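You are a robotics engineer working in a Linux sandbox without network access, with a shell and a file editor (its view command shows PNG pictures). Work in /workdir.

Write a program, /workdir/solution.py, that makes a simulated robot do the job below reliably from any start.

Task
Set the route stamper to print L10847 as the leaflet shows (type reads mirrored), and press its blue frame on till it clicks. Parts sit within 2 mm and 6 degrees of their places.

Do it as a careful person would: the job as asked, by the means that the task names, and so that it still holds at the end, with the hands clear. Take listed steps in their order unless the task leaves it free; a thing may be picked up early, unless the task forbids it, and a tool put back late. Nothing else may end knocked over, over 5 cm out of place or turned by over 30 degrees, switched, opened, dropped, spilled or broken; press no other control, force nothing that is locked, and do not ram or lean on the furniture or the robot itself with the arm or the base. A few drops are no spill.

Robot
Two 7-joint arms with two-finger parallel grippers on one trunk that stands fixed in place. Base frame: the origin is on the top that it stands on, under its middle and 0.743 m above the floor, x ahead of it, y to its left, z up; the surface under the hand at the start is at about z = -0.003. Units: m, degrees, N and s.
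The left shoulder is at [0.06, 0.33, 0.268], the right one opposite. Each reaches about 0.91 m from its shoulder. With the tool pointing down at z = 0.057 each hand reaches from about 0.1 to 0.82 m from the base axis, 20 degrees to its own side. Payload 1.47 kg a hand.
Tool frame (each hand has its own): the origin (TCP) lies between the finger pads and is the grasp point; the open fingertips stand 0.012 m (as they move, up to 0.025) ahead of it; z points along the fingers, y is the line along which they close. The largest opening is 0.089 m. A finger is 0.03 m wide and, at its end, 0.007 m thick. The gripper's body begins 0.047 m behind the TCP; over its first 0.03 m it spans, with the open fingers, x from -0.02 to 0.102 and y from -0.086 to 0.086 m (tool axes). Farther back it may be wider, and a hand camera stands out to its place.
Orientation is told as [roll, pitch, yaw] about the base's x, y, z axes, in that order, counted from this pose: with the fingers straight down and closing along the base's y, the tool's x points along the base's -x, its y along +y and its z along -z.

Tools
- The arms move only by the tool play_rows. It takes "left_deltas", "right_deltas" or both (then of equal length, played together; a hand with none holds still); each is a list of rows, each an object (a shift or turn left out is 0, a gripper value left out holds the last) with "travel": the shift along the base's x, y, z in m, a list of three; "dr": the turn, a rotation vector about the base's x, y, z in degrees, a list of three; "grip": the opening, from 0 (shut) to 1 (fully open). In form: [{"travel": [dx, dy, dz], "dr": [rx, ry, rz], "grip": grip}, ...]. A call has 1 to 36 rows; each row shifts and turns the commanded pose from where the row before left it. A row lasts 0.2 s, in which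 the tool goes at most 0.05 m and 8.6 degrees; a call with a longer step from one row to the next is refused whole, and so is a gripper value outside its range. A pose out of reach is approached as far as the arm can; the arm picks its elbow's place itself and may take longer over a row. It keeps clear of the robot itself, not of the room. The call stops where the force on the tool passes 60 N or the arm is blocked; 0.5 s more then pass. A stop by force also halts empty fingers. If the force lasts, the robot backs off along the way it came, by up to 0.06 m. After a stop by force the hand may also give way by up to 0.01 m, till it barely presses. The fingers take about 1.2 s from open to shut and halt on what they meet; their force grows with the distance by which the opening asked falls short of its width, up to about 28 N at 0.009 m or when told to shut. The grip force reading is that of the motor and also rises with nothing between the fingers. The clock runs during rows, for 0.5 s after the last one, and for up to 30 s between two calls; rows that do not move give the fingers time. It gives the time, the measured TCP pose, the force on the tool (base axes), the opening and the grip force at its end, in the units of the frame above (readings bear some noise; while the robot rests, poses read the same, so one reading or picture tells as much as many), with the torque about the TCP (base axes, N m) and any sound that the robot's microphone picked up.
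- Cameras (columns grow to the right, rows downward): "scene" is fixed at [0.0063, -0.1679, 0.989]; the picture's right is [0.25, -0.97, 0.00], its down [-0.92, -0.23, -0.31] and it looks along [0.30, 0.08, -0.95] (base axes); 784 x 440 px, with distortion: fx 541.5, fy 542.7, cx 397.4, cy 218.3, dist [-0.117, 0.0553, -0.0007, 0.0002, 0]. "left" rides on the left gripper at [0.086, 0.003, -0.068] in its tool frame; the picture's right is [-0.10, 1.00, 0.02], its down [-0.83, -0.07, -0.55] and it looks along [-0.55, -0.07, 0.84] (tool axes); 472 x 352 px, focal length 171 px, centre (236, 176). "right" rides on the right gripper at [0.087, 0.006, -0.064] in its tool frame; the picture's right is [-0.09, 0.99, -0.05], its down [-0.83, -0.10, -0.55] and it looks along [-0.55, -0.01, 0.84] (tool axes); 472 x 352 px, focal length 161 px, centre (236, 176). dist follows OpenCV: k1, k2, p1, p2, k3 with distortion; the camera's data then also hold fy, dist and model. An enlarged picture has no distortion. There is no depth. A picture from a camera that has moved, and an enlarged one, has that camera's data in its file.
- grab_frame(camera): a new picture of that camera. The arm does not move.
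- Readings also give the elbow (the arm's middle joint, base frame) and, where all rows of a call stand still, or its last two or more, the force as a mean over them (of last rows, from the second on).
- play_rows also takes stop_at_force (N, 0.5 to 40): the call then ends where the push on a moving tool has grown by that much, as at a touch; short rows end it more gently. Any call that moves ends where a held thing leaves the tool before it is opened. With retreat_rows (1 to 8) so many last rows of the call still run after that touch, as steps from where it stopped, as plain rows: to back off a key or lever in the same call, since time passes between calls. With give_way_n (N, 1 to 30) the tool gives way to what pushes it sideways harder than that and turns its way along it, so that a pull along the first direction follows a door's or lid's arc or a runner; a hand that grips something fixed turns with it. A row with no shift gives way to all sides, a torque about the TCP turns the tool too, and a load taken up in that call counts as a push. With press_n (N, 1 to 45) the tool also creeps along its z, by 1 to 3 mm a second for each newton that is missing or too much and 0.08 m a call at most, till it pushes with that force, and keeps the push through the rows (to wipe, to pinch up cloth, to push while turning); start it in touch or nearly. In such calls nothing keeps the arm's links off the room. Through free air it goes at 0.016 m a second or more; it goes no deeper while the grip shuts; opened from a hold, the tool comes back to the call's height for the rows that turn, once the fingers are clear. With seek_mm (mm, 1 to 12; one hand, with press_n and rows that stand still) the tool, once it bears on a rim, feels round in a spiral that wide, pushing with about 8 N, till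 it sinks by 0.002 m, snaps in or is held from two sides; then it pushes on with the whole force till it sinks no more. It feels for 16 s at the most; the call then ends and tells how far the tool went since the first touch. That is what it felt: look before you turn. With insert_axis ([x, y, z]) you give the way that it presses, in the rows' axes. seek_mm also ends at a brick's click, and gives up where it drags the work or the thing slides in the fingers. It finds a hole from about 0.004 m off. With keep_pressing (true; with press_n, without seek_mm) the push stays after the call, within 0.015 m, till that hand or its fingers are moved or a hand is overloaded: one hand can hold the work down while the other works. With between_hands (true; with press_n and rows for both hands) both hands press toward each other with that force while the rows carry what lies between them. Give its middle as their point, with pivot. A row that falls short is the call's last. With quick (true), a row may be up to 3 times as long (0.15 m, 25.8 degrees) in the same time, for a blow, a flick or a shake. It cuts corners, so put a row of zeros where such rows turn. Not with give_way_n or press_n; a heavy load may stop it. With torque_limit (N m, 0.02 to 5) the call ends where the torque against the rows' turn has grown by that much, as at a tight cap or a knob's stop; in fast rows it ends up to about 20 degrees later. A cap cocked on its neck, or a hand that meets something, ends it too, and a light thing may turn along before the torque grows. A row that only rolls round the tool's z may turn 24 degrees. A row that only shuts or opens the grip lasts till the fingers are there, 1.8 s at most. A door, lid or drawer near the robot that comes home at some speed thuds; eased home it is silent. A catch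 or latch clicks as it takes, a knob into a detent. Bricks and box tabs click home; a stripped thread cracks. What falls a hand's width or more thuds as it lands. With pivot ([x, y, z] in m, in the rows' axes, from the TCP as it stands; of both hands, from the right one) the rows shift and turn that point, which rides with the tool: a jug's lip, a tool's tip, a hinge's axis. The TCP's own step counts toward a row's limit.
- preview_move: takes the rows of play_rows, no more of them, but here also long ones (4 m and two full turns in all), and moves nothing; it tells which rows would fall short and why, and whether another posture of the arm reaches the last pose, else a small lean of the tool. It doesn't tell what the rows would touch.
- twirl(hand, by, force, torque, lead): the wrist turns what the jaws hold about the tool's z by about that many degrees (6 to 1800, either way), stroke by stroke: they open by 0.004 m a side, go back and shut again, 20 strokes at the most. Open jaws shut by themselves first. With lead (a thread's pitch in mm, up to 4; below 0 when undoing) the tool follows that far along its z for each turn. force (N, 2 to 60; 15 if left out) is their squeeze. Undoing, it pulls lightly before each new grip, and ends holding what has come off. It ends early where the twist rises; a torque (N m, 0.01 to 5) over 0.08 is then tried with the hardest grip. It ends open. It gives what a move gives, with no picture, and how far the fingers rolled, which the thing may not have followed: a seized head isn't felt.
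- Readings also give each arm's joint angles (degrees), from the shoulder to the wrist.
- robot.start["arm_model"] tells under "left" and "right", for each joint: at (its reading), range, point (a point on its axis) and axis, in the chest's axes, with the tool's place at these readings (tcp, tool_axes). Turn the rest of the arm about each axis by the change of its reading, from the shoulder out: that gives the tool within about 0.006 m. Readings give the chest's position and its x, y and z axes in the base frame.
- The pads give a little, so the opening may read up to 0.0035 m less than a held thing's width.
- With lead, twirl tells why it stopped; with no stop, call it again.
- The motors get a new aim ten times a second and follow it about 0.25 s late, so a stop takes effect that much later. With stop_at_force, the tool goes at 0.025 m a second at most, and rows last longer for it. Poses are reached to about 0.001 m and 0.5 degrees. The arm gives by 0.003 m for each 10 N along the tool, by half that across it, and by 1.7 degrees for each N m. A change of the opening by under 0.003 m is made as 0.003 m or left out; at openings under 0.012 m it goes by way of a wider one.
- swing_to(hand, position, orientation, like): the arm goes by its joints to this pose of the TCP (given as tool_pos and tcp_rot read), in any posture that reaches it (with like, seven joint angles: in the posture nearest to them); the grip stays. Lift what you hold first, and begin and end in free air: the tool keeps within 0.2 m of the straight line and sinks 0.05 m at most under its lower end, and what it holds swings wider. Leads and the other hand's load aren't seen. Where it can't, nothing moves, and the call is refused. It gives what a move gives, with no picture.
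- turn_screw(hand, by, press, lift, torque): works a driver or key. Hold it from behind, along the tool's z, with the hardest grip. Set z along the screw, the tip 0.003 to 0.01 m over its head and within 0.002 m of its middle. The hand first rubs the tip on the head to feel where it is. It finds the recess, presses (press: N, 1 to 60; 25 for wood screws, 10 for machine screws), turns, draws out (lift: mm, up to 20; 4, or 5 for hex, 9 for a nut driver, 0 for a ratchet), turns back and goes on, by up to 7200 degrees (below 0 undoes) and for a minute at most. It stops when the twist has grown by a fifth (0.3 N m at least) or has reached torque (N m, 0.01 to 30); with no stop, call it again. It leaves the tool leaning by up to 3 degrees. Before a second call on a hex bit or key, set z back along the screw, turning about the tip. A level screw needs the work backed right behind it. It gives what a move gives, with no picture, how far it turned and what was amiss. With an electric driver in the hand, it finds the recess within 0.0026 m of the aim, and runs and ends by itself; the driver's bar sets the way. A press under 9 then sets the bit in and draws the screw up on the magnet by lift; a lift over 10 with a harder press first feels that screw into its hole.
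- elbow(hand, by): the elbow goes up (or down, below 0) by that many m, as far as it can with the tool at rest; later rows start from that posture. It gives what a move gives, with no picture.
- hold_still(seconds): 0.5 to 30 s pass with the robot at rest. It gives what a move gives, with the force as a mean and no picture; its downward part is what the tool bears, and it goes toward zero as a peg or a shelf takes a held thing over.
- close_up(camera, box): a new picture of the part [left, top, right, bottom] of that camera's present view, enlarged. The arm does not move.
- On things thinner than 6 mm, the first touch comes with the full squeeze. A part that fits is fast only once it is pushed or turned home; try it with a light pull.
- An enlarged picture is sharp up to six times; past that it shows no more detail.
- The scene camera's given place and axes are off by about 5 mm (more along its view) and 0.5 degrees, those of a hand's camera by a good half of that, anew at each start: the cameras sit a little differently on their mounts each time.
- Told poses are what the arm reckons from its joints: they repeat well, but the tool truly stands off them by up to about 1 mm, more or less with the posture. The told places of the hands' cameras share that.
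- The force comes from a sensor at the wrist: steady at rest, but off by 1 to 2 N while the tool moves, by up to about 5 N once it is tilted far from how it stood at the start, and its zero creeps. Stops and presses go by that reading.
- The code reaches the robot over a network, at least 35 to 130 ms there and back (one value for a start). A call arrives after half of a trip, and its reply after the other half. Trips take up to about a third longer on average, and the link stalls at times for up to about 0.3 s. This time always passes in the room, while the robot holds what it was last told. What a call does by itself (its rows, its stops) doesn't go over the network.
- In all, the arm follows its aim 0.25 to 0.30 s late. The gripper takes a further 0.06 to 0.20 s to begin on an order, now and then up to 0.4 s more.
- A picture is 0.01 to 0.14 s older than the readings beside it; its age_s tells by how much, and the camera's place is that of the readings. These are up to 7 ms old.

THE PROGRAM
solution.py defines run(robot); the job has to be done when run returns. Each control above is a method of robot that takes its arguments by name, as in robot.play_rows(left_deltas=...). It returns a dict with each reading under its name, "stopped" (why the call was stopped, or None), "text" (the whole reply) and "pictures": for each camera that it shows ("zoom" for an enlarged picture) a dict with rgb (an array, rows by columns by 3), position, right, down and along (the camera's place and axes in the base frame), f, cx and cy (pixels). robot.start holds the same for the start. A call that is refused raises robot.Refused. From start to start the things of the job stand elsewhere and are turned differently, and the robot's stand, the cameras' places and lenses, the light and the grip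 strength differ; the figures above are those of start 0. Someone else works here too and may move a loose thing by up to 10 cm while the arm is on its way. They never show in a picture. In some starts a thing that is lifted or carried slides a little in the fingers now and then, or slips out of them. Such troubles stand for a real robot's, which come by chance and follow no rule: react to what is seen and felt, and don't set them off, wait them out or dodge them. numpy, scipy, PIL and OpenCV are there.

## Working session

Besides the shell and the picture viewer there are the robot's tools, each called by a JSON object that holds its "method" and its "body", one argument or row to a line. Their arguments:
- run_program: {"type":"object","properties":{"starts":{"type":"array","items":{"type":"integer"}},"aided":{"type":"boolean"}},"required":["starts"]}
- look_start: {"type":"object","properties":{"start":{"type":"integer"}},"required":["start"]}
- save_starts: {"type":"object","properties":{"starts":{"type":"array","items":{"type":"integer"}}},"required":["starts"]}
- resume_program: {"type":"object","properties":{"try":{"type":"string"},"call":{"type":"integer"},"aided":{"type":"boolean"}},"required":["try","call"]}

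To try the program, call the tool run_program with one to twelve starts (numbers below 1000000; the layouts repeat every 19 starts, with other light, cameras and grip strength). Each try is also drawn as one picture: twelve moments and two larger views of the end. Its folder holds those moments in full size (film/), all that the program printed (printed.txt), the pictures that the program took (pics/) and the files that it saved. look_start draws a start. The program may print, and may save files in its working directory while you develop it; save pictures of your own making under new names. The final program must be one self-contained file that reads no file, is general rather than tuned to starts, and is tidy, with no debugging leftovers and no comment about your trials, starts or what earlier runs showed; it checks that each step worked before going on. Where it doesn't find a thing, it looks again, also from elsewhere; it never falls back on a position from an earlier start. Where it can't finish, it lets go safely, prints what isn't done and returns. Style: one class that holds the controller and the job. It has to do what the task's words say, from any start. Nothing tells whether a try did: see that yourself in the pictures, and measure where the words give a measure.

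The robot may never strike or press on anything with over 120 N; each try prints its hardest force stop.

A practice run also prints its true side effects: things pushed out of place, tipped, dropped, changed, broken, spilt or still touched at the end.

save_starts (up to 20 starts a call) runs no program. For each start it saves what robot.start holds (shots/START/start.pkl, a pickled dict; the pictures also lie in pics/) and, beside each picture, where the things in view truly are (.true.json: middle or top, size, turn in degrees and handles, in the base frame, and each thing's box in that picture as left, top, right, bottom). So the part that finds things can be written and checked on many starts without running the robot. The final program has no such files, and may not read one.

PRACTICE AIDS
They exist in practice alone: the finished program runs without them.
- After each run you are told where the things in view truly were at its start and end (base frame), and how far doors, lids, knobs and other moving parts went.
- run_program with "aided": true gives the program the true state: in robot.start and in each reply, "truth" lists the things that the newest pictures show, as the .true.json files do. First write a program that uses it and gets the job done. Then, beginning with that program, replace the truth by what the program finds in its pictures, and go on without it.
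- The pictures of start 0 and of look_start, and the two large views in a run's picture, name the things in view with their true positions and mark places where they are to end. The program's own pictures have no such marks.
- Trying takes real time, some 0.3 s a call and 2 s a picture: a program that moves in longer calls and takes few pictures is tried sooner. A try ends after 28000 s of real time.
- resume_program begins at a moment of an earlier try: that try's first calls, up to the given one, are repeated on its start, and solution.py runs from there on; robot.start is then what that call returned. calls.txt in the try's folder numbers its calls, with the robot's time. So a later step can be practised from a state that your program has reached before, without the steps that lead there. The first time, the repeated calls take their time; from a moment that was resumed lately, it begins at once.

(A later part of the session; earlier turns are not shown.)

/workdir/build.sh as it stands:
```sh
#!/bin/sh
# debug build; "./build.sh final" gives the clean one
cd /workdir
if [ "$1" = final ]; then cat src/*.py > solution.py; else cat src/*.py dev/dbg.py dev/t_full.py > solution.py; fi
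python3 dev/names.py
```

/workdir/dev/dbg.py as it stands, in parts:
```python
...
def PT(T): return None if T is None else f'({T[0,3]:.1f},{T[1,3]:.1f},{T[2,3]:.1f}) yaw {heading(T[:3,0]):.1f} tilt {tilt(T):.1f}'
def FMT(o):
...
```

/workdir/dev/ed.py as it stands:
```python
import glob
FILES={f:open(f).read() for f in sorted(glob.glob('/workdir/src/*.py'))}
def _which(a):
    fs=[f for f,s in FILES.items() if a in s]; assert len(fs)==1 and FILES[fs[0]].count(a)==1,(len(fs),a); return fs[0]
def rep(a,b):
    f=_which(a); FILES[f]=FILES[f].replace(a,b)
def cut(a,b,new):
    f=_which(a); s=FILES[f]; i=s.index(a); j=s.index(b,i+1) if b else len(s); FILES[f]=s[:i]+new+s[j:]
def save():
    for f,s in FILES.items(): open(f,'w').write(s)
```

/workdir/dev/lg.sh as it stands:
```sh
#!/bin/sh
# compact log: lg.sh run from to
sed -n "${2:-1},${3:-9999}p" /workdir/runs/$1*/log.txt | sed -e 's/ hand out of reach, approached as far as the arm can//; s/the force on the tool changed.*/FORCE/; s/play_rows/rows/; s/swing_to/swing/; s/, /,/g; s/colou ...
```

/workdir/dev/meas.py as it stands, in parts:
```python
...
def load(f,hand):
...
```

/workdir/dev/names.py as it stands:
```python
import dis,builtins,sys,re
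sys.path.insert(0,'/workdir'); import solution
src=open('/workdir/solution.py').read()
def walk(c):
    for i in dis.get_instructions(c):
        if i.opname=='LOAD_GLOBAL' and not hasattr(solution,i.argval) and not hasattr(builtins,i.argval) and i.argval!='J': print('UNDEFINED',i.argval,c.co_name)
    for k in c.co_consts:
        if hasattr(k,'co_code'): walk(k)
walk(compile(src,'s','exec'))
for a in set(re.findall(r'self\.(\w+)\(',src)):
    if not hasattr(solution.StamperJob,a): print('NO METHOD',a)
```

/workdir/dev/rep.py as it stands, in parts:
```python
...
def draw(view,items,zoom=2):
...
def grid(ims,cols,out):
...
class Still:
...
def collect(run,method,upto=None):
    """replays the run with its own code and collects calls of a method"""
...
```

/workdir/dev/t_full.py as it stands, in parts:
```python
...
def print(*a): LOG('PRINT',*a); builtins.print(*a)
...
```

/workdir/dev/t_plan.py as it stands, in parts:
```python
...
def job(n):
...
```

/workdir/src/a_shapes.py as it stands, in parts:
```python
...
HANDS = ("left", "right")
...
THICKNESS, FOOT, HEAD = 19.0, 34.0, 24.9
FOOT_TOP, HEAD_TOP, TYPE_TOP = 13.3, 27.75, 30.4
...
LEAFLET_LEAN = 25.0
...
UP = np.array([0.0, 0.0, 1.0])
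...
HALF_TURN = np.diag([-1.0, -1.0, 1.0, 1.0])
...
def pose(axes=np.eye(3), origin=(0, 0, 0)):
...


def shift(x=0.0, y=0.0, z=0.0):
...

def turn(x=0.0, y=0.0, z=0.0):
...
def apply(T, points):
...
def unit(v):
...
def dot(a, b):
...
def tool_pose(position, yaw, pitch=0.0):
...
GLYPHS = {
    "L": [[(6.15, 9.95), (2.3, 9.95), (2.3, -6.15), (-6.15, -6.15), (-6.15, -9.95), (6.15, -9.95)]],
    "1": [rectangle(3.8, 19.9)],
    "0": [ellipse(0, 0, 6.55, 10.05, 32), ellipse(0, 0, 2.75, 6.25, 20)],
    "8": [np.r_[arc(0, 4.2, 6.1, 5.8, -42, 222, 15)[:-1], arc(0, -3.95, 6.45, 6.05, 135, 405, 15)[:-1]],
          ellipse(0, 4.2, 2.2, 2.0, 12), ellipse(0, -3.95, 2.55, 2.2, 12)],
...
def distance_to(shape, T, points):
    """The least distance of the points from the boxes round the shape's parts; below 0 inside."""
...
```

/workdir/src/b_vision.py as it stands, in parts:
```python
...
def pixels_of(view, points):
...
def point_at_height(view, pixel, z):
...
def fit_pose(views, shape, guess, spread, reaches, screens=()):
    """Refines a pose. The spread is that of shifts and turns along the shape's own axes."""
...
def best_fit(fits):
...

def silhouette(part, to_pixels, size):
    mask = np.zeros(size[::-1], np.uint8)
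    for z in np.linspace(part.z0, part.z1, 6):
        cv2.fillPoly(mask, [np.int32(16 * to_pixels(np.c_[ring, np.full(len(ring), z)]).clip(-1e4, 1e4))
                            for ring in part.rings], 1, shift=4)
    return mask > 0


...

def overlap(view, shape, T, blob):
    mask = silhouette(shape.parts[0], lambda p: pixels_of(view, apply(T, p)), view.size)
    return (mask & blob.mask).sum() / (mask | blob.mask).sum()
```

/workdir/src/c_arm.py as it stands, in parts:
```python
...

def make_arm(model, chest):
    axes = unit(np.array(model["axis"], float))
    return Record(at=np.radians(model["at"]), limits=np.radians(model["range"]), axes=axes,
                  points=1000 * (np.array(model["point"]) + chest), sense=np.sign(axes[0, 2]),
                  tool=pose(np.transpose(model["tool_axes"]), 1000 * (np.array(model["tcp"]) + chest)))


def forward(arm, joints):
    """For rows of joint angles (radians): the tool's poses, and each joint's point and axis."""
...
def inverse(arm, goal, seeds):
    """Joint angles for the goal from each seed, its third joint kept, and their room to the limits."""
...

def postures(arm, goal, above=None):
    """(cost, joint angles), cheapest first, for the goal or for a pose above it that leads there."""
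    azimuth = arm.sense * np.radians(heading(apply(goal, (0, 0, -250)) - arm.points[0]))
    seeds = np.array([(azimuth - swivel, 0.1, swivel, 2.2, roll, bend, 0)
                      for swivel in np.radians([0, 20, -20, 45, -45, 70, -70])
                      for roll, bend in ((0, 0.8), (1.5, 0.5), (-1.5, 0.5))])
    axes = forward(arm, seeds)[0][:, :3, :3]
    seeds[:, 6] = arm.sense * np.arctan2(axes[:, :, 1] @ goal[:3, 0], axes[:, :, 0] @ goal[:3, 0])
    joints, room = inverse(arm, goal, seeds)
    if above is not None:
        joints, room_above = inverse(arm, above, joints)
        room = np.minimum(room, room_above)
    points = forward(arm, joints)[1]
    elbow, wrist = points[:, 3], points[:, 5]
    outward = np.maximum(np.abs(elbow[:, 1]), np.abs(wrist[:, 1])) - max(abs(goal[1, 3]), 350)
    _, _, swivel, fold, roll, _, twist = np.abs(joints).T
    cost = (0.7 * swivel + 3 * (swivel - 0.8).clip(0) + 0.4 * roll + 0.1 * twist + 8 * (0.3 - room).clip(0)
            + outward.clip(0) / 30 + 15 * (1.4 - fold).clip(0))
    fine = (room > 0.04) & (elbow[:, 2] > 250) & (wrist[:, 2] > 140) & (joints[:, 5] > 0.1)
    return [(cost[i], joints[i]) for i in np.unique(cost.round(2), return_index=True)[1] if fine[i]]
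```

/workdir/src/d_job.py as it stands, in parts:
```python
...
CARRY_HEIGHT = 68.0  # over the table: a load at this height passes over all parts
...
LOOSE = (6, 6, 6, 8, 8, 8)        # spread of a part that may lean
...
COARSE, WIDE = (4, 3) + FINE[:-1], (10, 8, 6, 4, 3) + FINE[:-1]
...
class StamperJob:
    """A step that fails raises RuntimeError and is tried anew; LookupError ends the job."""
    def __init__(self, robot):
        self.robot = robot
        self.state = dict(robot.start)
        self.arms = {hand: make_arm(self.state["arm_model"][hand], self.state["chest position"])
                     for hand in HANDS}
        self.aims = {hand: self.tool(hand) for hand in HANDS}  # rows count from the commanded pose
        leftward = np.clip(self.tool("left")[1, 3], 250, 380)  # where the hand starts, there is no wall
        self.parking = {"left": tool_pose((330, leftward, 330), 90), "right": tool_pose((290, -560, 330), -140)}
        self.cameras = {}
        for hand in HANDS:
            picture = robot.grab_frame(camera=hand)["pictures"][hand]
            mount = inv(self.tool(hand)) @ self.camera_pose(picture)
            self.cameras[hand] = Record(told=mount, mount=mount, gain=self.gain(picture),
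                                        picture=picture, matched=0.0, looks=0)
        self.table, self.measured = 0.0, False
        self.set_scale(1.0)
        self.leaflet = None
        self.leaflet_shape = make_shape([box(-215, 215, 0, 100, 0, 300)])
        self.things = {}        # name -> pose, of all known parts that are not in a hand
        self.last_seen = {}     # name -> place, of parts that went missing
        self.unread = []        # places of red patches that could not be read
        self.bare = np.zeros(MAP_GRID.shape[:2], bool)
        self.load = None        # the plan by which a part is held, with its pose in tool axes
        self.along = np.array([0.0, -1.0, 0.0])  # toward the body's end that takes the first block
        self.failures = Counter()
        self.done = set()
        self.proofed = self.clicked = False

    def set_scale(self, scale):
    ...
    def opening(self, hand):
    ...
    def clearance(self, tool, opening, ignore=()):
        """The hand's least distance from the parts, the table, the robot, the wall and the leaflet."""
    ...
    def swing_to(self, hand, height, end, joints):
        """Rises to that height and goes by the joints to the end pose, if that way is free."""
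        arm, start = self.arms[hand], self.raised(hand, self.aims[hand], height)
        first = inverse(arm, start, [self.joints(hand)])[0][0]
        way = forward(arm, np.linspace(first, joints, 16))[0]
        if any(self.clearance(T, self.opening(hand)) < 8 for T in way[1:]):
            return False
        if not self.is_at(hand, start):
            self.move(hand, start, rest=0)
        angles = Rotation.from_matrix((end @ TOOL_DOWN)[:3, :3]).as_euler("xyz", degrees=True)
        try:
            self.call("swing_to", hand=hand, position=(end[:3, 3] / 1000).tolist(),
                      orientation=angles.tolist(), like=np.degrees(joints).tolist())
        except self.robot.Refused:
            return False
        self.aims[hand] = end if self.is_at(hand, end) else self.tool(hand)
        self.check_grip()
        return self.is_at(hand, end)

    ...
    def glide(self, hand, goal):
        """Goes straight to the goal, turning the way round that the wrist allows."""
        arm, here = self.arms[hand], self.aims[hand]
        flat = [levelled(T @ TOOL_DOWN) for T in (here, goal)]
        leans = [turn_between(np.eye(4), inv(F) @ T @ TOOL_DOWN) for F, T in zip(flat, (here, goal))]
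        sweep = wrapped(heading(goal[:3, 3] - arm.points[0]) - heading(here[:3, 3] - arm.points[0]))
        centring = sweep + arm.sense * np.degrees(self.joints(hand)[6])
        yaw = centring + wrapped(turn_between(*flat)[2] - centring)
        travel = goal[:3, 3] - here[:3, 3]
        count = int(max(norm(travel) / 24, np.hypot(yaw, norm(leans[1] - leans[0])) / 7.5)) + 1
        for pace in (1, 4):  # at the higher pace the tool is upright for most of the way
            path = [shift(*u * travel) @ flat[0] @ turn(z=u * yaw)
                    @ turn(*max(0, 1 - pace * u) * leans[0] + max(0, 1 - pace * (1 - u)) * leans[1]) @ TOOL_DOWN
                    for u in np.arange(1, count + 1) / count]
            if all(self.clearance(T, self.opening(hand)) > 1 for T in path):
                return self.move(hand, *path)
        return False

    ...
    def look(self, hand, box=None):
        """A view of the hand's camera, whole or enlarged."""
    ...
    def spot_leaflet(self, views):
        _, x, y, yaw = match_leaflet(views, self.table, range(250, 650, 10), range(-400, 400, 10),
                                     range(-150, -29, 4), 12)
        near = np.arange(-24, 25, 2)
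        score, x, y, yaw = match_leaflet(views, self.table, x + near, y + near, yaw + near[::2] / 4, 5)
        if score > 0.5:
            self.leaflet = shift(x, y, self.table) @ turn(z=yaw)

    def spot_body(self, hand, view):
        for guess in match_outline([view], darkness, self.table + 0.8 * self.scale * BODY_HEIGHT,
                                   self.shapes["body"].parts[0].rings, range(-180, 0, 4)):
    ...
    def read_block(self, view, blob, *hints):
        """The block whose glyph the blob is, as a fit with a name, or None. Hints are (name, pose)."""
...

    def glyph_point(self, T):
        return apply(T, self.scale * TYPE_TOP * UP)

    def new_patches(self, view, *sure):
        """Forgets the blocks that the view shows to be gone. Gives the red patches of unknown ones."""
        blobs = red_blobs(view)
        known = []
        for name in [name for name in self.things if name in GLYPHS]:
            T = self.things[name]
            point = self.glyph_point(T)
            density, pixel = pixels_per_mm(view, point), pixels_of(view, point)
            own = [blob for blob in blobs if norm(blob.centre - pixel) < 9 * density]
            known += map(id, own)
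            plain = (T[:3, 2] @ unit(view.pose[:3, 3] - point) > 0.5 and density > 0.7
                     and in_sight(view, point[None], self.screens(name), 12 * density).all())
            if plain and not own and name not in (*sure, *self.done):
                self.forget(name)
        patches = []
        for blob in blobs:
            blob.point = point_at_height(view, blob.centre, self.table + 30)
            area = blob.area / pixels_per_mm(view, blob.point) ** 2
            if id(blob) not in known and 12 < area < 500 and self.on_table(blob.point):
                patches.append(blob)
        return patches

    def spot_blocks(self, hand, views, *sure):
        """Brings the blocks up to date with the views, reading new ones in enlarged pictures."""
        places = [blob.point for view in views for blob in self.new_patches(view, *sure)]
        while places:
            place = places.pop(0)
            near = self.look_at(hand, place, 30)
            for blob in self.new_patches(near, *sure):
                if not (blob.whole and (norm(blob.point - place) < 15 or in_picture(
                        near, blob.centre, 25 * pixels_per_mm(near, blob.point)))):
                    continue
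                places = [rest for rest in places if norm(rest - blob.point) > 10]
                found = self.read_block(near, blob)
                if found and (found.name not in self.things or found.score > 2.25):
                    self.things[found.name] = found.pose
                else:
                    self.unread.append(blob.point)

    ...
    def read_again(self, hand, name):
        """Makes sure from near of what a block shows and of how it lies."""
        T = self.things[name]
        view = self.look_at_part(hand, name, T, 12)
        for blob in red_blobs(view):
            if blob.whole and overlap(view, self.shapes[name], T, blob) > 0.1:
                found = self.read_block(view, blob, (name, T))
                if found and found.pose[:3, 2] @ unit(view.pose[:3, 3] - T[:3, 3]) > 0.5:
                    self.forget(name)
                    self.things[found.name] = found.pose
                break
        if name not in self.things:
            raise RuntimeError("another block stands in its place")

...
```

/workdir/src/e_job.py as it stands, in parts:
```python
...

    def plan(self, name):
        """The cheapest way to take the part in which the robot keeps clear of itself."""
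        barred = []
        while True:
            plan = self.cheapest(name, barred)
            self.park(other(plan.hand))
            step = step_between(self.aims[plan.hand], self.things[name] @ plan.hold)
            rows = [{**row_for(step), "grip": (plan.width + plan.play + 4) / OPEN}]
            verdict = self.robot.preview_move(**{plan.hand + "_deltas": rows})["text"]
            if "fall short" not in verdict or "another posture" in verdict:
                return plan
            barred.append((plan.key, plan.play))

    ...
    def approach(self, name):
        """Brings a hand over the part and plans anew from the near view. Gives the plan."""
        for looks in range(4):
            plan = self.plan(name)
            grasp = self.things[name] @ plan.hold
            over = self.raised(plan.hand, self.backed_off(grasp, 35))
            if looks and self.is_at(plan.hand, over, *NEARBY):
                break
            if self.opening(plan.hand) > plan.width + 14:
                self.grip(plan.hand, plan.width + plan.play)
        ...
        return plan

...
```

```bash
cd /workdir && ls runs | tail -20; grep -n "read_block\|PRINT\|scan\|visit" runs/023_start11/log.txt | cut -c1-150 | sed -n 1,200p | tail -60
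```

```text
017_start0
017_start2
017_start5
018_start1
018_start2
018_start5
019_start2
019_start6
019_start7
019_start8
020_start8
021_start2
021_start6
021_start7
022_start6
023_start10
023_start11
023_start6
023_start9
024_start6
10:read_block -> {pose:(241.4,137.2,7.6) yaw -164.0 tilt 0.4 coloured:0.96 matched:0.95 name:4 overlap:0.95}
11:read_block -> {pose:(275.1,117.9,8.9) yaw -88.6 tilt 0.5 coloured:0.75 matched:0.89 name:H overlap:0.92}
12:read_block -> {pose:(348.9,66.4,8.9) yaw -91.5 tilt 0.7 coloured:0.89 matched:0.88 name:6 overlap:0.92}
13:read_block -> {pose:(341.6,129.9,8.5) yaw 19.7 tilt 0.4 coloured:0.93 matched:0.87 name:0 overlap:0.90}
14:read_block -> {pose:(372.4,155.5,9.3) yaw 19.4 tilt 0.4 coloured:0.88 matched:0.82 name:7 overlap:0.87}
15:read_block -> {pose:(419.5,122.1,8.9) yaw -88.5 tilt 0.8 coloured:0.79 matched:0.89 name:3 overlap:0.86}
16:read_block -> {pose:(457.7,58.8,9.0) yaw -15.9 tilt 0.9 coloured:0.90 matched:0.84 name:1 overlap:0.88}
17:read_block -> {pose:(260.8,185.8,8.1) yaw 25.2 tilt 0.4 coloured:0.93 matched:0.87 name:L overlap:0.89}
22:read_block -> {pose:(260.4,185.8,7.9) yaw 25.3 tilt 0.4 coloured:0.94 matched:0.93 name:L overlap:0.94}
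70:read_block -> {pose:(457.8,58.5,8.2) yaw -16.0 tilt 0.2 coloured:1.00 matched:0.94 name:1 overlap:0.97}
118:read_block -> {pose:(342.3,129.8,7.5) yaw 19.5 tilt 0.2 coloured:0.89 matched:0.88 name:0 overlap:0.95}
165:read_block -> None
168:read_block -> None
179:PRINT Stopped: block 8 is not to be found. Not set: block 8, block 4, block 7, the frame.
```

```bash
cd /workdir && cat > /tmp/t1.py <<'EOF'
exec(open('/workdir/dev/rep.py').read())
for n in (5,11,17):
    s=Still(n); print(n,s.true['figure eight'] if 'figure eight' in s.true else [k for k in s.true])
cs=collect('023_start11','read_block',160)
ims=[]
for c in cs:
    if c.out is None:
        v,b=c.a[:2]; print(c.i,b.point.round(),v.pose[:3,3].round(), b.area)
        ims.append(draw(v,[],1))
grid(ims,3,'/tmp/a.png')
pickle.dump([(c.a[0].__dict__,c.a[1].__dict__,c.job.table,c.job.scale) for c in cs if c.out is None],open('/tmp/l8.pkl','wb'))
EOF
python3 /tmp/t1.py
```

```text
5 ['route stamper body', 'figure four type block', 'figure zero type block', 'figure seven type block', 'figure one type block', 'letter l type block', 'figure eight type block', 'blue locking frame', 'route stamper leaflet', 'figure three type block', 'frame rest', 'figure six type block', 'type board', 'letter h type block']
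11 ['route stamper body', 'figure four type block', 'figure zero type block', 'figure seven type block', 'figure one type block', 'letter l type block', 'figure eight type block', 'blue locking frame', 'figure three type block', 'type board', 'figure six type block', 'letter h type block', 'route stamper leaflet', 'frame rest']
17 ['route stamper body', 'figure four type block', 'figure zero type block', 'figure seven type block', 'figure one type block', 'letter l type block', 'figure eight type block', 'blue locking frame', 'figure three type block', 'type board', 'letter h type block', 'figure six type block', 'route stamper leaflet', 'frame rest']
125 [448. 252.  30.] [360. 320. 290.] 3296
138 [436. 245.  30.] [315. 232. 167.] 933
```

View /tmp/a.png

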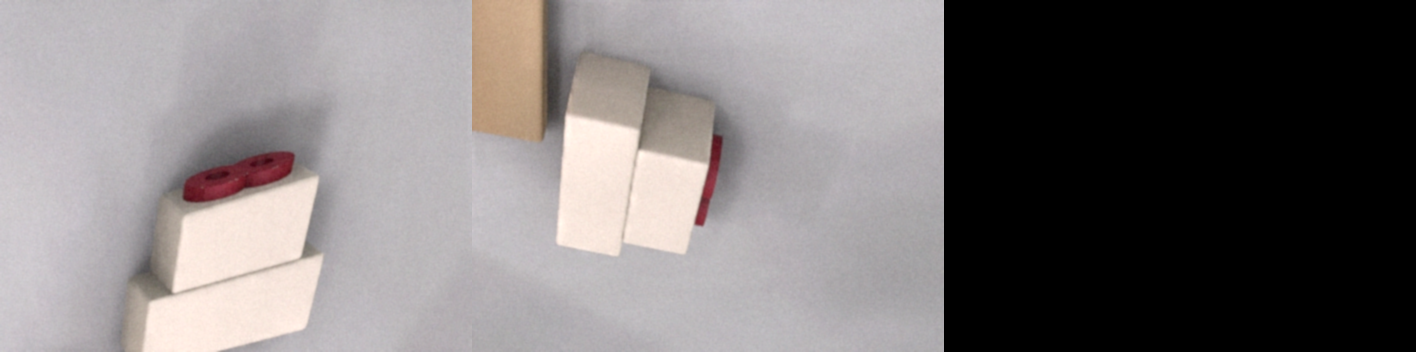

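```bash
cd /workdir && W=170 dev/lg.sh 023_start11 158 182; python3 - <<'EOF'
exec(open('/workdir/dev/rep.py').read())
for n in (5,11,17,24,30,36,49,55):
    s=Still(n); print(n,{k:v for k,v in s.true['figure eight type block'].items() if k not in('name','box')}, s.true['route stamper leaflet'].get('centre'))
EOF
```

```text
fit 0 -> {(347.7,-133.2,25.4) yaw -137.1 tilt 0.0 c:0.87 m:0.83}
 SEAT 0 [-0.25,0.08,-0.0] [0.0,-0.0,0.68]
is_seated 0 -> True
try_part 0 -> True
 [112] rows left 111.4 [0.3509,-0.1296,0.1488] [0.0,0.2,-137.6] [47,19,12,106,-5,55,104] F [-0.2,0.3,-0.2] w 0.0343 
 [113] swing left 116.8 [0.3167,0.157,0.271] [0.0,8.2,31.5] [3,-32,20,136,17,80,-132] F [-0.1,-0.4,0.3] w 0.0343 
 [119] swing left 122.2 [0.3315,0.2191,0.257] [-0.2,-17.1,-108.2] [10,-35,0,144,17,74,76] F [-0.4,-0.4,0.6] w 0.0343 
read_block -> None
 [126] swing left 126.5 [0.4304,0.2321,0.1528] [-0.2,-27.0,58.5] [27,-11,0,145,-36,50,-70] F [-0.1,0.3,-0.1] w 0.0343 
 [132] swing left 129.0 [0.4217,0.2526,0.1529] [0.1,-27.0,8.4] [14,-26,-1,164,-32,19,-131] F [0.0,-0.1,0.1] w 0.0343 
read_block -> None
 [139] swing left 132.9 [0.3632,0.0829,0.2572] [0.0,-17.0,141.8] [34,-2,5,112,0,86,1] F [-0.4,-0.1,0.1] w 0.0343 
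 [146] swing left 137.5 [0.2215,0.1716,0.2566] [-0.1,-16.9,-18.2] [27,-74,18,163,13,73,-165] F [-0.1,0.0,0.1] w 0.0343 
 [152] swing left 139.3 [0.2094,0.204,0.271] [-0.1,8.0,22.8] [4,-59,18,150,20,94,-144] F [0.1,0.0,0.0] w 0.0343 
 [158] swing left 142.0 [0.3223,-0.0818,0.2712] [0.0,7.9,9.7] [46,5,8,104,7,75,-118] F [-0.5,0.0,0.0] w 0.0343 
 [164] swing left 147.3 [0.3589,-0.0281,0.2581] [0.0,-17.0,-130.2] [38,-2,4,116,19,67,85] F [-0.3,-0.2,0.4] w 0.0343 
 [170] swing left 149.7 [0.3677,-0.2485,0.2572] [-0.1,-17.1,-139.1] [55,36,2,63,16,79,94] F [-0.6,-0.4,-0.2] w 0.0343 
 [176] swing left 152.9 [0.2441,0.1242,0.2572] [-0.1,-16.9,133.0] [25,-26,20,134,7,88,-7] F [-0.4,0.3,0.0] w 0.0343 
 [182] swing left 155.7 [0.3376,-0.1666,0.2564] [0.1,-17.3,119.7] [60,38,1,57,0,102,1] F [-0.4,-0.1,-0.1] w 0.0343 
 [188] swing left 160.1 [0.2385,-0.0315,0.2577] [0.0,-17.1,-40.1] [47,-27,19,142,2,48,-157] F [-0.3,0.0,-0.1] w 0.0343 
 [195] swing left 163.1 [0.2484,-0.2314,0.2569] [-0.2,-17.0,-48.9] [71,11,3,103,-10,50,-150] F [-0.1,0.1,0.2] w 0.0343 
PRINT Stopped: block 8 is not to be found. Not set: block 8,block 4,block 7,the frame.
scale 180.06920693926108 table -0.3631623201552614
5 {'centre': [0.23, 0.053, 0.001], 'size': [0.019, 0.033, 0.03], 'yaw': 54.0, 'tilt': 90, 'foot_top_z': [-0.008, 0.011]} [0.592, -0.051, 0.124]
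11 {'centre': [0.455, 0.232, 0.01], 'size': [0.02, 0.036, 0.032], 'yaw': 89.0, 'tilt': 90, 'foot_top_z': [0.0, 0.02]} [0.589, -0.049, 0.132]
17 {'centre': [0.228, 0.147, 0.006], 'size': [0.019, 0.035, 0.031], 'yaw': 132.0, 'tilt': 90, 'foot_top_z': [-0.004, 0.015]} [0.58, -0.168, 0.128]
24 {'centre': [0.228, 0.049, 0.001], 'size': [0.019, 0.033, 0.03], 'yaw': -123.0, 'tilt': 90, 'foot_top_z': [-0.008, 0.011]} [0.592, -0.051, 0.124]
30 {'centre': [0.458, 0.229, 0.01], 'size': [0.02, 0.036, 0.032], 'yaw': 94.0, 'tilt': 90, 'foot_top_z': [0.0, 0.02]} [0.589, -0.048, 0.132]
36 {'centre': [0.232, 0.14, 0.006], 'size': [0.019, 0.035, 0.031], 'yaw': -45.0, 'tilt': 90, 'foot_top_z': [-0.004, 0.015]} [0.581, -0.168, 0.128]
49 {'centre': [0.456, 0.238, 0.01], 'size': [0.02, 0.036, 0.032], 'yaw': 89.0, 'tilt': 90, 'foot_top_z': [0.0, 0.02]} [0.589, -0.048, 0.132]
55 {'centre': [0.232, 0.147, 0.006], 'size': [0.019, 0.035, 0.031], 'yaw': 126.0, 'tilt': 90, 'foot_top_z': [-0.004, 0.015]} [0.581, -0.168, 0.128]
```

View /workdir/shots/11/pics/000_scene.png

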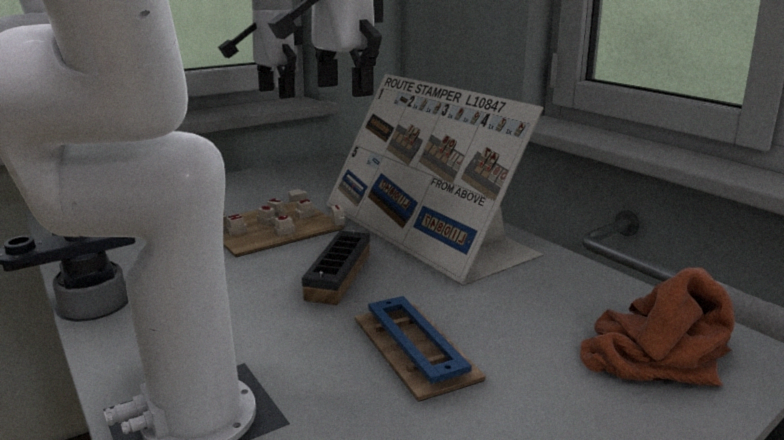

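```bash
cd /workdir && cat > /tmp/e.py <<'EOF'
exec(open('/workdir/dev/ed.py').read())
cut('def overlap(view, shape, T, blob):', '', '''def overlap(view, shape, T, blob):
    """How well the glyph of a block at that pose covers the blob."""
    glyph, head = (silhouette(part, lambda p: pixels_of(view, apply(T, p)), view.size) for part in shape.parts[:2])
    if apply(inv(T), view.pose[:3, 3])[2] < shape.parts[1].z1:
        glyph &= ~head
    return (glyph & blob.mask).sum() / (glyph | blob.mask).sum()


''')
rep('''    def glyph_point(self, T):''','''    def read_lying(self, view, blob):
        """Like read_block, for a block on its side: by its outline and by which blocks are missing."""
        missing = [name for name in GLYPHS if name not in self.things]
        fits = []
        for name, yaw, (roll, height) in product(missing[:1], range(0, 360, 20), ((0, THICKNESS), (90, FOOT))):
            place = point_at_height(view, blob.centre, self.table + 3 + self.scale * height / 2)
            guess = shift(*place) @ turn(z=yaw) @ turn(y=90) @ turn(z=roll) @ shift(z=1 - self.scale * TYPE_TOP)
            fits.append(fit_pose([view], self.shapes[name], guess, LOOSE, (6,) + COARSE))
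        outline = best_fit(fits)
        hints = [(name, outline.pose @ way) for name in missing for way in (np.eye(4), HALF_TURN)]
        found = self.read_block(view, blob, *hints)
        return found if found and (len(missing) == 1 or shows_face(view, found.pose) > 0.3) else None

    def glyph_point(self, T):''')
rep('''found = self.read_block(near, blob)
''','''found = self.read_block(near, blob) or self.read_lying(near, blob)
''')
rep('''def silhouette(part''','''def shows_face(view, T):
    """The cosine of the angle at which the view sees the top of a block."""
    return T[:3, 2] @ unit(view.pose[:3, 3] - apply(T, TYPE_TOP * UP))


def silhouette(part''')
rep('''plain = (T[:3, 2] @ unit(view.pose[:3, 3] - point) > 0.5 and''','''plain = (shows_face(view, T) > 0.5 and''')
rep('''found.pose[:3, 2] @ unit(view.pose[:3, 3] - T[:3, 3]) > 0.5''','''shows_face(view, found.pose) > 0.5''')
save()
EOF
python3 /tmp/e.py; cat > /tmp/t1.py <<'EOF'
exec(open('/workdir/dev/rep.py').read())
j=StamperJob(Still(11)); ims=[]
for v,b,table,scale in pickle.load(open('/tmp/l8.pkl','rb')):
    v=Record(**v); b=Record(**b); j.table=table; j.set_scale(scale)
    for known in ('L1047H36','L14'):
        j.things={k:shift(0,0,0) for k in known}
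        t=time.time(); f=j.read_lying(v,b); print(known,FMT(f),time.time()-t, f and shows_face(v,f.pose))
        if f: ims.append(draw(v,[(j.shapes[f.name],f.pose)],1))
grid(ims,2,'/tmp/a.png')
EOF
python3 /tmp/t1.py
```

```text
L1047H36 {pose:(454.6,216.0,10.5) yaw 117.8 tilt 91.2 coloured:0.64 matched:0.67 name:8 overlap:0.98} 0.7421209812164307 0.21598863810236218
L14 None 0.8676910400390625 None
L1047H36 {pose:(453.6,216.2,10.3) yaw -131.9 tilt 89.8 coloured:0.87 matched:0.77 name:8 overlap:0.88} 0.7260491847991943 -0.07484407078177897
L14 None 0.8261282444000244 None
```

```bash
cd /workdir && grep -n "leant" runs/023_start6/log.txt | cut -c1-330; n=$(grep -n "leant" runs/023_start6/log.txt | head -1 | cut -d: -f1); W=170 dev/lg.sh 023_start6 $((n-14)) $((n+4)); grep -i leaflet runs/023_start6/log.txt | head -3; cat dev/t_full.py
```

```text
568:  [572] play_rows left 666.9 [0.2552, 0.0411, 0.0415] [0.2, 54.8, -29.6] [174, -65, -116, 103, -26, 96, -133] F [-0.6, 0.4, -0.1] w 0.0175  ['the left forearm leant on something, up to 13 N']
570:  [573] play_rows left 669.1 [0.2571, 0.0405, 0.0332] [0.4, 54.3, -29.4] [175, -66, -117, 103, -27, 96, -133] F [-0.5, 0.5, -0.1] w 0.0175  ['the left forearm leant on something, up to 29 N']
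571:  [574] play_rows left 670.8 [0.2539, 0.0419, 0.0303] [0.0, 54.9, -30.1] [175, -66, -117, 103, -27, 96, -133] F [-0.4, 0.5, -0.2] w 0.026  ['the left forearm leant on something, up to 39 N', 'hardest press of base, trunk or arm so far: 36 N']
is_seated 7 -> False
 [565] rows left 651.6 [0.188,0.2444,0.0905] [-0.3,55.0,-36.2] [140,-18,-106,145,-12,86,-166] F [-0.5,0.4,0.0] w 0.0283 
 [566] rows left 652.8 [0.188,0.2444,0.0905] [-0.3,55.0,-36.2] [138,-20,-105,145,-14,87,-165] F [-0.4,0.3,0.0] w 0.0283 
 [567] rows left 656.5 [0.188,0.2451,0.0396] [-0.3,55.0,-36.2] [145,-36,-115,144,-26,83,-154] F [-0.4,0.4,-0.1] w 0.0283 
fit 7 -> {(174.9,254.8,5.7) yaw 54.3 tilt 0.0 c:0.98 m:0.81}
fit 7 -> {(174.8,254.7,5.9) yaw 54.4 tilt 0.5 c:0.99 m:0.80}
fit 7 -> {(174.8,254.7,6.0) yaw 54.4 tilt 0.5 c:0.99 m:0.80}
fit 7 -> {(174.8,254.7,6.0) yaw 54.4 tilt 0.5 c:0.99 m:0.80}
fit 7 -> {(174.9,254.8,5.7) yaw 54.3 tilt 0.0 c:0.98 m:0.81}
 [569] rows left 658.7 [0.1881,0.2451,0.0396] [-0.3,55.0,-36.2] [145,-36,-115,144,-26,83,-154] F [-0.4,0.4,0.2] w 0.0175 
 [570] rows left 660.2 [0.1881,0.2456,0.0981] [-0.3,55.0,-36.1] [131,-31,-98,145,-20,91,-156] F [-0.4,0.6,-0.6] w 0.0175 
free_place -> (254.2,41.8,30.7) yaw 150.0 tilt 125.0
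 [571] rows left 663.8 [0.254,0.0416,0.0981] [0.1,55.1,-29.7] [173,-57,-114,104,-18,100,-135] F [-0.2,0.8,-0.1] w 0.0175 
glide left -> True
 [572] rows left 666.9 [0.2552,0.0411,0.0415] [0.2,54.8,-29.6] [174,-65,-116,103,-26,96,-133] F [-0.6,0.4,-0.1] w 0.0175 ['the left forearm leant on something,up to 13 N'
TRUTH moved figure seven type block [242. 48. 22.] [244. 48. 13.]
 [573] rows left 669.1 [0.2571,0.0405,0.0332] [0.4,54.3,-29.4] [175,-66,-117,103,-27,96,-133] F [-0.5,0.5,-0.1] w 0.0175 ['the left forearm leant on something,up to 29 N'
 [574] rows left 670.8 [0.2539,0.0419,0.0303] [0.0,54.9,-30.1] [175,-66,-117,103,-27,96,-133] F [-0.4,0.5,-0.2] w 0.026 ['the left forearm leant on something,up to 39 N',
 [575] rows left 672.2 [0.2531,0.0417,0.0883] [0.0,54.8,-30.1] [172,-61,-112,104,-22,100,-132] F [-0.2,0.3,0.0] w 0.026 ['hardest press of base,trunk or arm so far: 36 N'
trace('spot_body','spot_frame','read_block','study_body','fit_part','plan','free_place','forget','is_seated','view_seat','try_part','glide')
_cl=StamperJob.check_load
def cl(self):
    _cl(self); l=self.load; LOG('   load',FMT((TOOL_DOWN@l.pose)[:3,3]),FMT(turn_between(TOOL_DOWN@inv(l.hold),TOOL_DOWN@l.pose)))
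StamperJob.check_load=cl
_is=StamperJob.is_seated
def iss(self,n):
    E=inv(self.seat(n))@self.things[n]
    if norm(E[:3,3])<20: LOG('   SEAT',n,FMT(E[:3,3]),FMT(turn_between(np.eye(4),E)))
    return _is(self,n)
StamperJob.is_seated=iss
import builtins
def print(*a): LOG('PRINT',*a); builtins.print(*a)
def main(robot):
    global J
    J=StamperJob(robot); J.run(); LOG('scale',J.scale*172,'table',J.table)
run=wrap(main)
```

```bash
cd /workdir && cat dev/t_plan.py; python3 - <<'EOF'
exec(open('/workdir/dev/rep.py').read())
s=Still(6); j=StamperJob(s); a=j.arms['left']
print(a.points.round(), np.degrees(a.limits).round().tolist())
for q in ([175,-66,-117,103,-27,96,-133],[173,-57,-114,104,-18,100,-135]):
    print(forward(a,np.radians([q]))[1][0].round())
print(s.true['route stamper leaflet'])
j.spot_leaflet([j.look(h) for h in HANDS]); print(PT(j.leaflet))
EOF
```

```text
exec(open('dev/rep.py').read())
N={'letter l':'L','figure one':'1','figure zero':'0','figure eight':'8','figure four':'4','figure seven':'7','figure six':'6','figure three':'3','letter h':'H'}
LF=pickle.load(open('dev/leaflets.pkl','rb'))
def job(n):
    r=Still(n); J=StamperJob(r); b=r.true['route stamper body']; J.set_scale(b['size'][0]/0.172); J.table=1000*b['foot_top_z'][0]; J.leaflet=LF[n]
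    J.place_body(shift(*1000*np.array(b['centre'][:2]),J.table+J.scale*BODY_HEIGHT)@turn(z=b['yaw']))
    for k,t in r.true.items():
        name='frame' if k.startswith('blue') else N.get(k.replace(' type block',''))
        if name: J.things[name]=shift(*1000*np.array(t['centre']))@turn(z=t['yaw'])@shift(*-J.shapes[name].middle)
    return J
if __name__=='__main__':
  for n in map(int,sys.argv[1:]):
    J=job(n); out=[]; t0=time.time()
    for name in STEPS:
        try:
            T=J.things[name]; p=J.cheapest(name,[]); j=postures(J.arms[p.hand],T@p.hold)[0][1]
            out.append(f"{name[0]}:{p.hand[0]}{'' if p.seated is not None else '*'}{p.cost-1.5:.1f}"+(f" lean{180-tilt(p.hold):.0f}" if tilt(p.hold)<175 else '')+(f" x{p.hold[0,3]:.0f} j3={np.degrees(j[2]):.0f} j4={np.degrees(j[3]):.0f}" if name=='frame' else ''))
        except (RuntimeError,KeyError) as e: out.append(name[0]+':NO')
        J.done.add(name); J.things[name]=J.seat(name)
    print(n,' | '.join(out),round(time.time()-t0),'s')
[[ 60. 330. 268.]
 [ 60. 330. 268.]
 [ 14. 245. 545.]
 [ 56. 273. 560.]
 [337. 482. 534.]
 [337. 482. 534.]
 [396. 529. 437.]] [[-175.0, 175.0], [-116.0, 118.0], [-175.0, 175.0], [-3.0, 181.0], [-175.0, 175.0], [-95.0, 178.0], [-175.0, 175.0]]
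[[ 60. 330. 268.]
 [ 60. 330. 268.]
 [327. 353. 387.]
 [340. 307. 365.]
 [431.   1. 219.]
 [431.   1. 219.]
 [361. -22. 120.]]
[[ 60. 330. 268.]
 [ 60. 330. 268.]
 [304. 360. 428.]
 [321. 314. 410.]
 [431.   4. 286.]
 [431.   4. 286.]
 [361. -20. 187.]]
{'name': 'route stamper leaflet', 'centre': [0.445, 0.195, 0.13], 'size': [0.42, 0.193, 0.265], 'yaw': -62.0, 'tilt': 0, 'foot_top_z': [-0.003, 0.263], 'box': [192, 36, 472, 308]}
(356.0,152.0,0.0) yaw -61.0 tilt 0.0
```

```bash
cd /workdir && cat > /tmp/e.py <<'EOF'
exec(open('/workdir/dev/ed.py').read())
rep('''sense=np.sign(axes[0, 2]),
''','''sense=np.sign(axes[0, 2]), obstacles=[],
''')
rep('''def postures(arm, goal, above=None):''','''def forearm_gaps(arm, joints):
    """For rows of joint angles: the room between the forearm and the arm's obstacles."""
    points = forward(arm, joints)[1]
    return np.array([min((distance_to(shape, T, line) for shape, T in arm.obstacles), default=1000.0)
                     for line in np.linspace(points[:, 3], points[:, 5], 10, axis=1)]) - FOREARM_RADIUS


def postures(arm, goal, above=None):''')
rep('''    joints, room = inverse(arm, goal, seeds)
    if above is not None:
        joints, room_above = inverse(arm, above, joints)
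        room = np.minimum(room, room_above)
''','''    joints, room = inverse(arm, goal, seeds)
    gap = forearm_gaps(arm, joints)
    if above is not None:
        joints, room_above = inverse(arm, above, joints)
        room = np.minimum(room, room_above)
''')
rep('''15 * (1.4 - fold).clip(0))
    fine = (room > 0.04) &''','''15 * (1.4 - fold).clip(0) + (40 - gap).clip(0) / 10)
    fine = (room > 0.04) & (gap > 10) &''')
rep('''def make_arm(model, chest):''','''FOREARM_RADIUS = 60.0


def make_arm(model, chest):''')
rep('''            self.leaflet = shift(x, y, self.table) @ turn(z=yaw)
''','''            self.leaflet = shift(x, y, self.table) @ turn(z=yaw)
            for arm in self.arms.values():
                arm.obstacles = [(self.leaflet_shape, self.leaflet @ turn(x=-LEAFLET_LEAN))]
''')
rep('''        way = forward(arm, np.linspace(first, joints, 16))[0]
        if any(self.clearance(T, self.opening(hand)) < 8 for T in way[1:]):
''','''        way = np.linspace(first, joints, 16)[1:]
        if forearm_gaps(arm, way).min() < 10 or any(self.clearance(T, self.opening(hand)) < 8
                                                    for T in forward(arm, way)[0]):
''')
rep('''        arm, here = self.arms[hand], self.aims[hand]
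        flat =''','''        arm, here = self.arms[hand], self.aims[hand]
        if forearm_gaps(arm, inverse(arm, shift(z=-CARRY_HEIGHT) @ goal, [self.joints(hand)])[0])[0] < 10:
            return False
        flat =''')
cut('''        leftward = np.clip''','''        self.cameras = {}''','''        self.parking = {"left": tool_pose((330, 250, 560), 90), "right": tool_pose((290, -560, 330), -140)}
''')
rep('''    def plan(self, name):
        """The cheapest way to take the part in which the robot keeps clear of itself."""
        barred = []
''','''    def plan(self, name, barred):
        """The cheapest way to take the part in which the robot keeps clear of itself. Bars the others."""
''')
rep('''        for looks in range(4):
            plan = self.plan(name)''','''        barred = []
        for looks in range(4):
            plan = self.plan(name, barred)''')
save()
EOF
python3 /tmp/e.py
sed -i 's/J.leaflet=LF\[n\]$/J.leaflet=LF[n]\n    for a in J.arms.values(): a.obstacles=[(J.leaflet_shape,J.leaflet@turn(x=-LEAFLET_LEAN))]/' dev/t_plan.py
python3 - <<'EOF'
__name__='x'
exec(open('/workdir/dev/t_plan.py').read())
j=job(6); a=j.arms['left']
print(forearm_gaps(a,np.radians([[175,-66,-117,103,-27,96,-133],[174,-65,-116,103,-26,96,-133],[172,-61,-112,104,-22,100,-132],[173,-57,-114,104,-18,100,-135]])))
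EOF
(python3 dev/t_plan.py 0 1 2 3 4 5 6 7 8 9 > /tmp/p1.txt &) ; python3 dev/t_plan.py 10 11 12 13 14 15 16 17 18; sleep 5; cat /tmp/p1.txt
```

```text
[38.83331881 39.66072337 57.53883555 66.11996934]
10 L:l0.8 | 1:l0.6 | 0:l0.3 | 8:l0.4 | 4:l2.9 | 7:l0.8 | f:r0.5 x0 j3=0 j4=164 1 s
11 L:l2.4 | 1:l1.0 | 0:l0.4 | 8:l0.3 | 4:l*10.1 | 7:l0.4 | f:r0.8 x0 j3=0 j4=168 1 s
12 L:l0.4 | 1:l0.4 | 0:l0.2 | 8:l1.3 | 4:l0.2 | 7:l0.2 | f:r5.5 lean14 x5 j3=45 j4=178 3 s
13 L:l0.4 | 1:l2.4 | 0:l0.2 | 8:l0.6 | 4:l4.0 | 7:l0.6 | f:r4.8 x-45 j3=45 j4=178 3 s
14 L:l0.3 | 1:l0.3 | 0:l0.4 | 8:l3.1 | 4:l2.6 | 7:l0.5 | f:r5.3 lean26 x-9 j3=0 j4=174 3 s
15 L:l1.1 | 1:l2.4 | 0:l0.3 | 8:l7.6 | 4:l0.6 | 7:l0.8 | f:r5.0 x-45 j3=20 j4=179 3 s
16 L:l1.0 | 1:r6.4 | 0:r5.8 | 8:l0.6 | 4:r8.4 | 7:l3.6 | f:r0.8 x0 j3=0 j4=166 3 s
17 L:l1.4 | 1:l0.5 | 0:l0.6 | 8:l2.5 | 4:l3.1 | 7:l0.9 | f:r3.9 x-45 j3=0 j4=175 3 s
18 L:l0.9 | 1:l1.6 | 0:l1.8 | 8:r6.3 | 4:l3.1 | 7:l3.7 | f:r4.5 lean14 x-5 j3=20 j4=175 4 s
```

```bash
cd /workdir && cat /tmp/p1.txt; python3 - <<'EOF'
__name__='x'
exec(open('/workdir/dev/t_plan.py').read())
j=job(6); a=j.arms['left']
q=np.radians([[175,-66,-117,103,-27,96,-133],[174,-65,-116,103,-26,96,-133],[172,-61,-112,104,-22,100,-132],[173,-57,-114,104,-18,100,-135]])
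T,P,A=forward(a,q)
for p,ax in zip(P,A):
    d=(p[3]-p[5])@ax[4]; foot=p[5]+d*ax[4]
    print(d,norm(foot-p[3]),foot.round(),[round(distance_to(*a.obstacles[0],[x])) for x in np.linspace(foot,p[5],8)],distance_to(*a.obstacles[0],[p[3]]))
print(apply(a.obstacles[0][1],[(-215,0,300),(215,0,300)]))
EOF
ls runs/023_start6 runs/023_start6/film
```

```text
0 L:l2.5 | 1:l0.2 | 0:l0.2 | 8:l0.3 | 4:l0.2 | 7:l0.3 | f:r3.3 x22 j3=0 j4=178 2 s
1 L:l0.7 | 1:l2.8 | 0:l1.8 | 8:l0.3 | 4:l1.4 | 7:l0.3 | f:r5.1 x-45 j3=0 j4=175 3 s
2 L:l0.6 | 1:l3.3 | 0:l3.1 | 8:l4.5 | 4:l2.1 | 7:l0.9 | f:l8.9 lean26 x-10 j3=0 j4=86 6 s
3 L:l0.5 | 1:l0.7 | 0:l1.1 | 8:l1.7 | 4:r5.2 | 7:l1.8 | f:r1.2 x0 j3=0 j4=169 2 s
4 L:l1.6 | 1:l2.4 | 0:l0.3 | 8:l0.3 | 4:r5.3 | 7:l*10.6 lean25 | f:r0.8 x0 j3=0 j4=169 2 s
5 L:l0.8 | 1:l0.9 | 0:l1.9 | 8:l1.2 | 4:l2.6 | 7:l0.5 | f:r1.0 x0 j3=0 j4=167 2 s
6 L:l*12.7 lean55 | 1:r5.5 | 0:l5.3 | 8:r8.1 | 4:r5.1 | 7:r5.3 | f:r0.4 x0 j3=0 j4=160 4 s
7 L:l2.9 | 1:l*9.2 | 0:l0.3 | 8:l0.6 | 4:l0.6 | 7:l0.4 | f:r6.2 lean14 x-50 j3=0 j4=177 4 s
8 L:r5.3 | 1:l3.3 | 0:l2.1 | 8:l0.6 | 4:l*11.7 lean25 | 7:l2.3 | f:r2.7 x0 j3=20 j4=178 4 s
9 L:l0.5 | 1:l0.7 | 0:l1.0 | 8:l0.7 | 4:l2.3 | 7:r5.1 | f:r0.5 x0 j3=0 j4=162 2 s
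342.5281044288742 77.48830670728518 [414. 298. 389.] [117, 96, 80, 75, 80, 87, 93, 99] 113.86351782892021
342.5281044288742 77.4883067072853 [412. 304. 396.] [124, 103, 87, 79, 81, 87, 94, 100] 118.15028726510835
342.5281044288739 77.48830670728532 [401. 311. 423.] [152, 133, 118, 107, 104, 107, 114, 121] 139.06032419289158
342.5281044288742 77.4883067072852 [390. 305. 444.] [174, 154, 138, 126, 118, 117, 121, 126] 158.65167803008623
[[362.65500974 401.51005673 271.89233611]
 [571.12314645  25.42358266 271.89233611]]
runs/023_start6:
calls.txt
film
film.png
log.txt
pics
printed.txt
rec.pkl
solution.py

runs/023_start6/film:
00_0s.png
01_39s.png
02_65s.png
03_98s.png
04_147s.png
05_187s.png
06_260s.png
07_323s.png
08_453s.png
09_619s.png
10_690s.png
11_768s.png
```

View /workdir/shots/6/pics/000_scene.png

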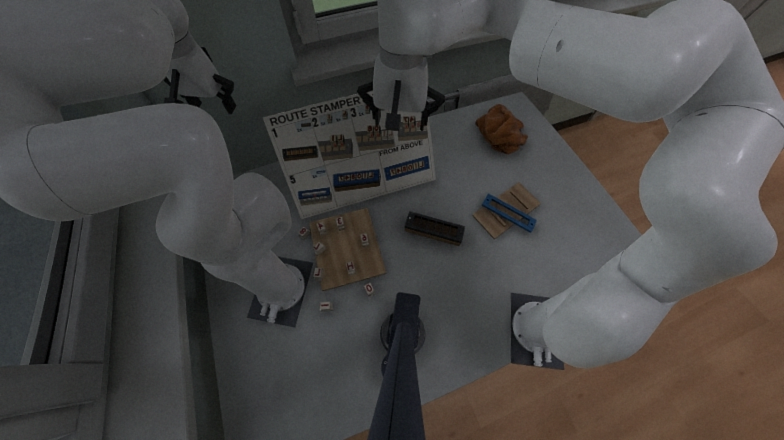

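```bash
cd /workdir && cat > /tmp/e.py <<'EOF'
exec(open('/workdir/dev/ed.py').read())
rep('FOREARM_RADIUS = 60.0','FOREARM_RADIUS = 85.0  # about the axis of the fifth joint')
rep('''    points = forward(arm, joints)[1]
    return np.array([min(''','''    _, points, axes = forward(arm, joints)
    wrist, along = points[:, 5], axes[:, 4]
    elbow = wrist + along * dot(points[:, 3] - wrist, along)[:, None]
    return np.array([min(''')
rep('np.linspace(points[:, 3], points[:, 5], 10, axis=1)','np.linspace(elbow, wrist, 10, axis=1)')
save()
EOF
python3 /tmp/e.py; python3 dev/t_plan.py 2 4 6 8 9 11 16; ./build.sh
```

```text
2 L:l0.6 | 1:l3.3 | 0:l3.1 | 8:l4.5 | 4:l2.1 | 7:l0.9 | f:l8.9 lean26 x-10 j3=0 j4=86 6 s
4 L:l1.6 | 1:l2.4 | 0:l0.3 | 8:l0.3 | 4:r5.3 | 7:l*10.6 lean25 | f:r0.8 x0 j3=0 j4=169 2 s
6 L:l*12.7 lean55 | 1:r5.5 | 0:l5.3 | 8:r8.1 | 4:r5.1 | 7:r5.3 | f:r0.4 x0 j3=0 j4=160 3 s
8 L:r5.3 | 1:l3.3 | 0:l2.1 | 8:l0.6 | 4:l*11.7 lean25 | 7:l2.3 | f:r2.7 x0 j3=20 j4=178 4 s
9 L:l0.5 | 1:l0.7 | 0:l1.0 | 8:l0.7 | 4:l2.3 | 7:r5.1 | f:r0.5 x0 j3=0 j4=162 1 s
11 L:l2.4 | 1:l1.0 | 0:l0.4 | 8:l0.3 | 4:l*10.1 | 7:l0.4 | f:r0.8 x0 j3=0 j4=168 1 s
16 L:l1.0 | 1:r6.4 | 0:r5.8 | 8:l0.6 | 4:r8.4 | 7:l3.6 | f:r0.8 x0 j3=0 j4=166 3 s
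```

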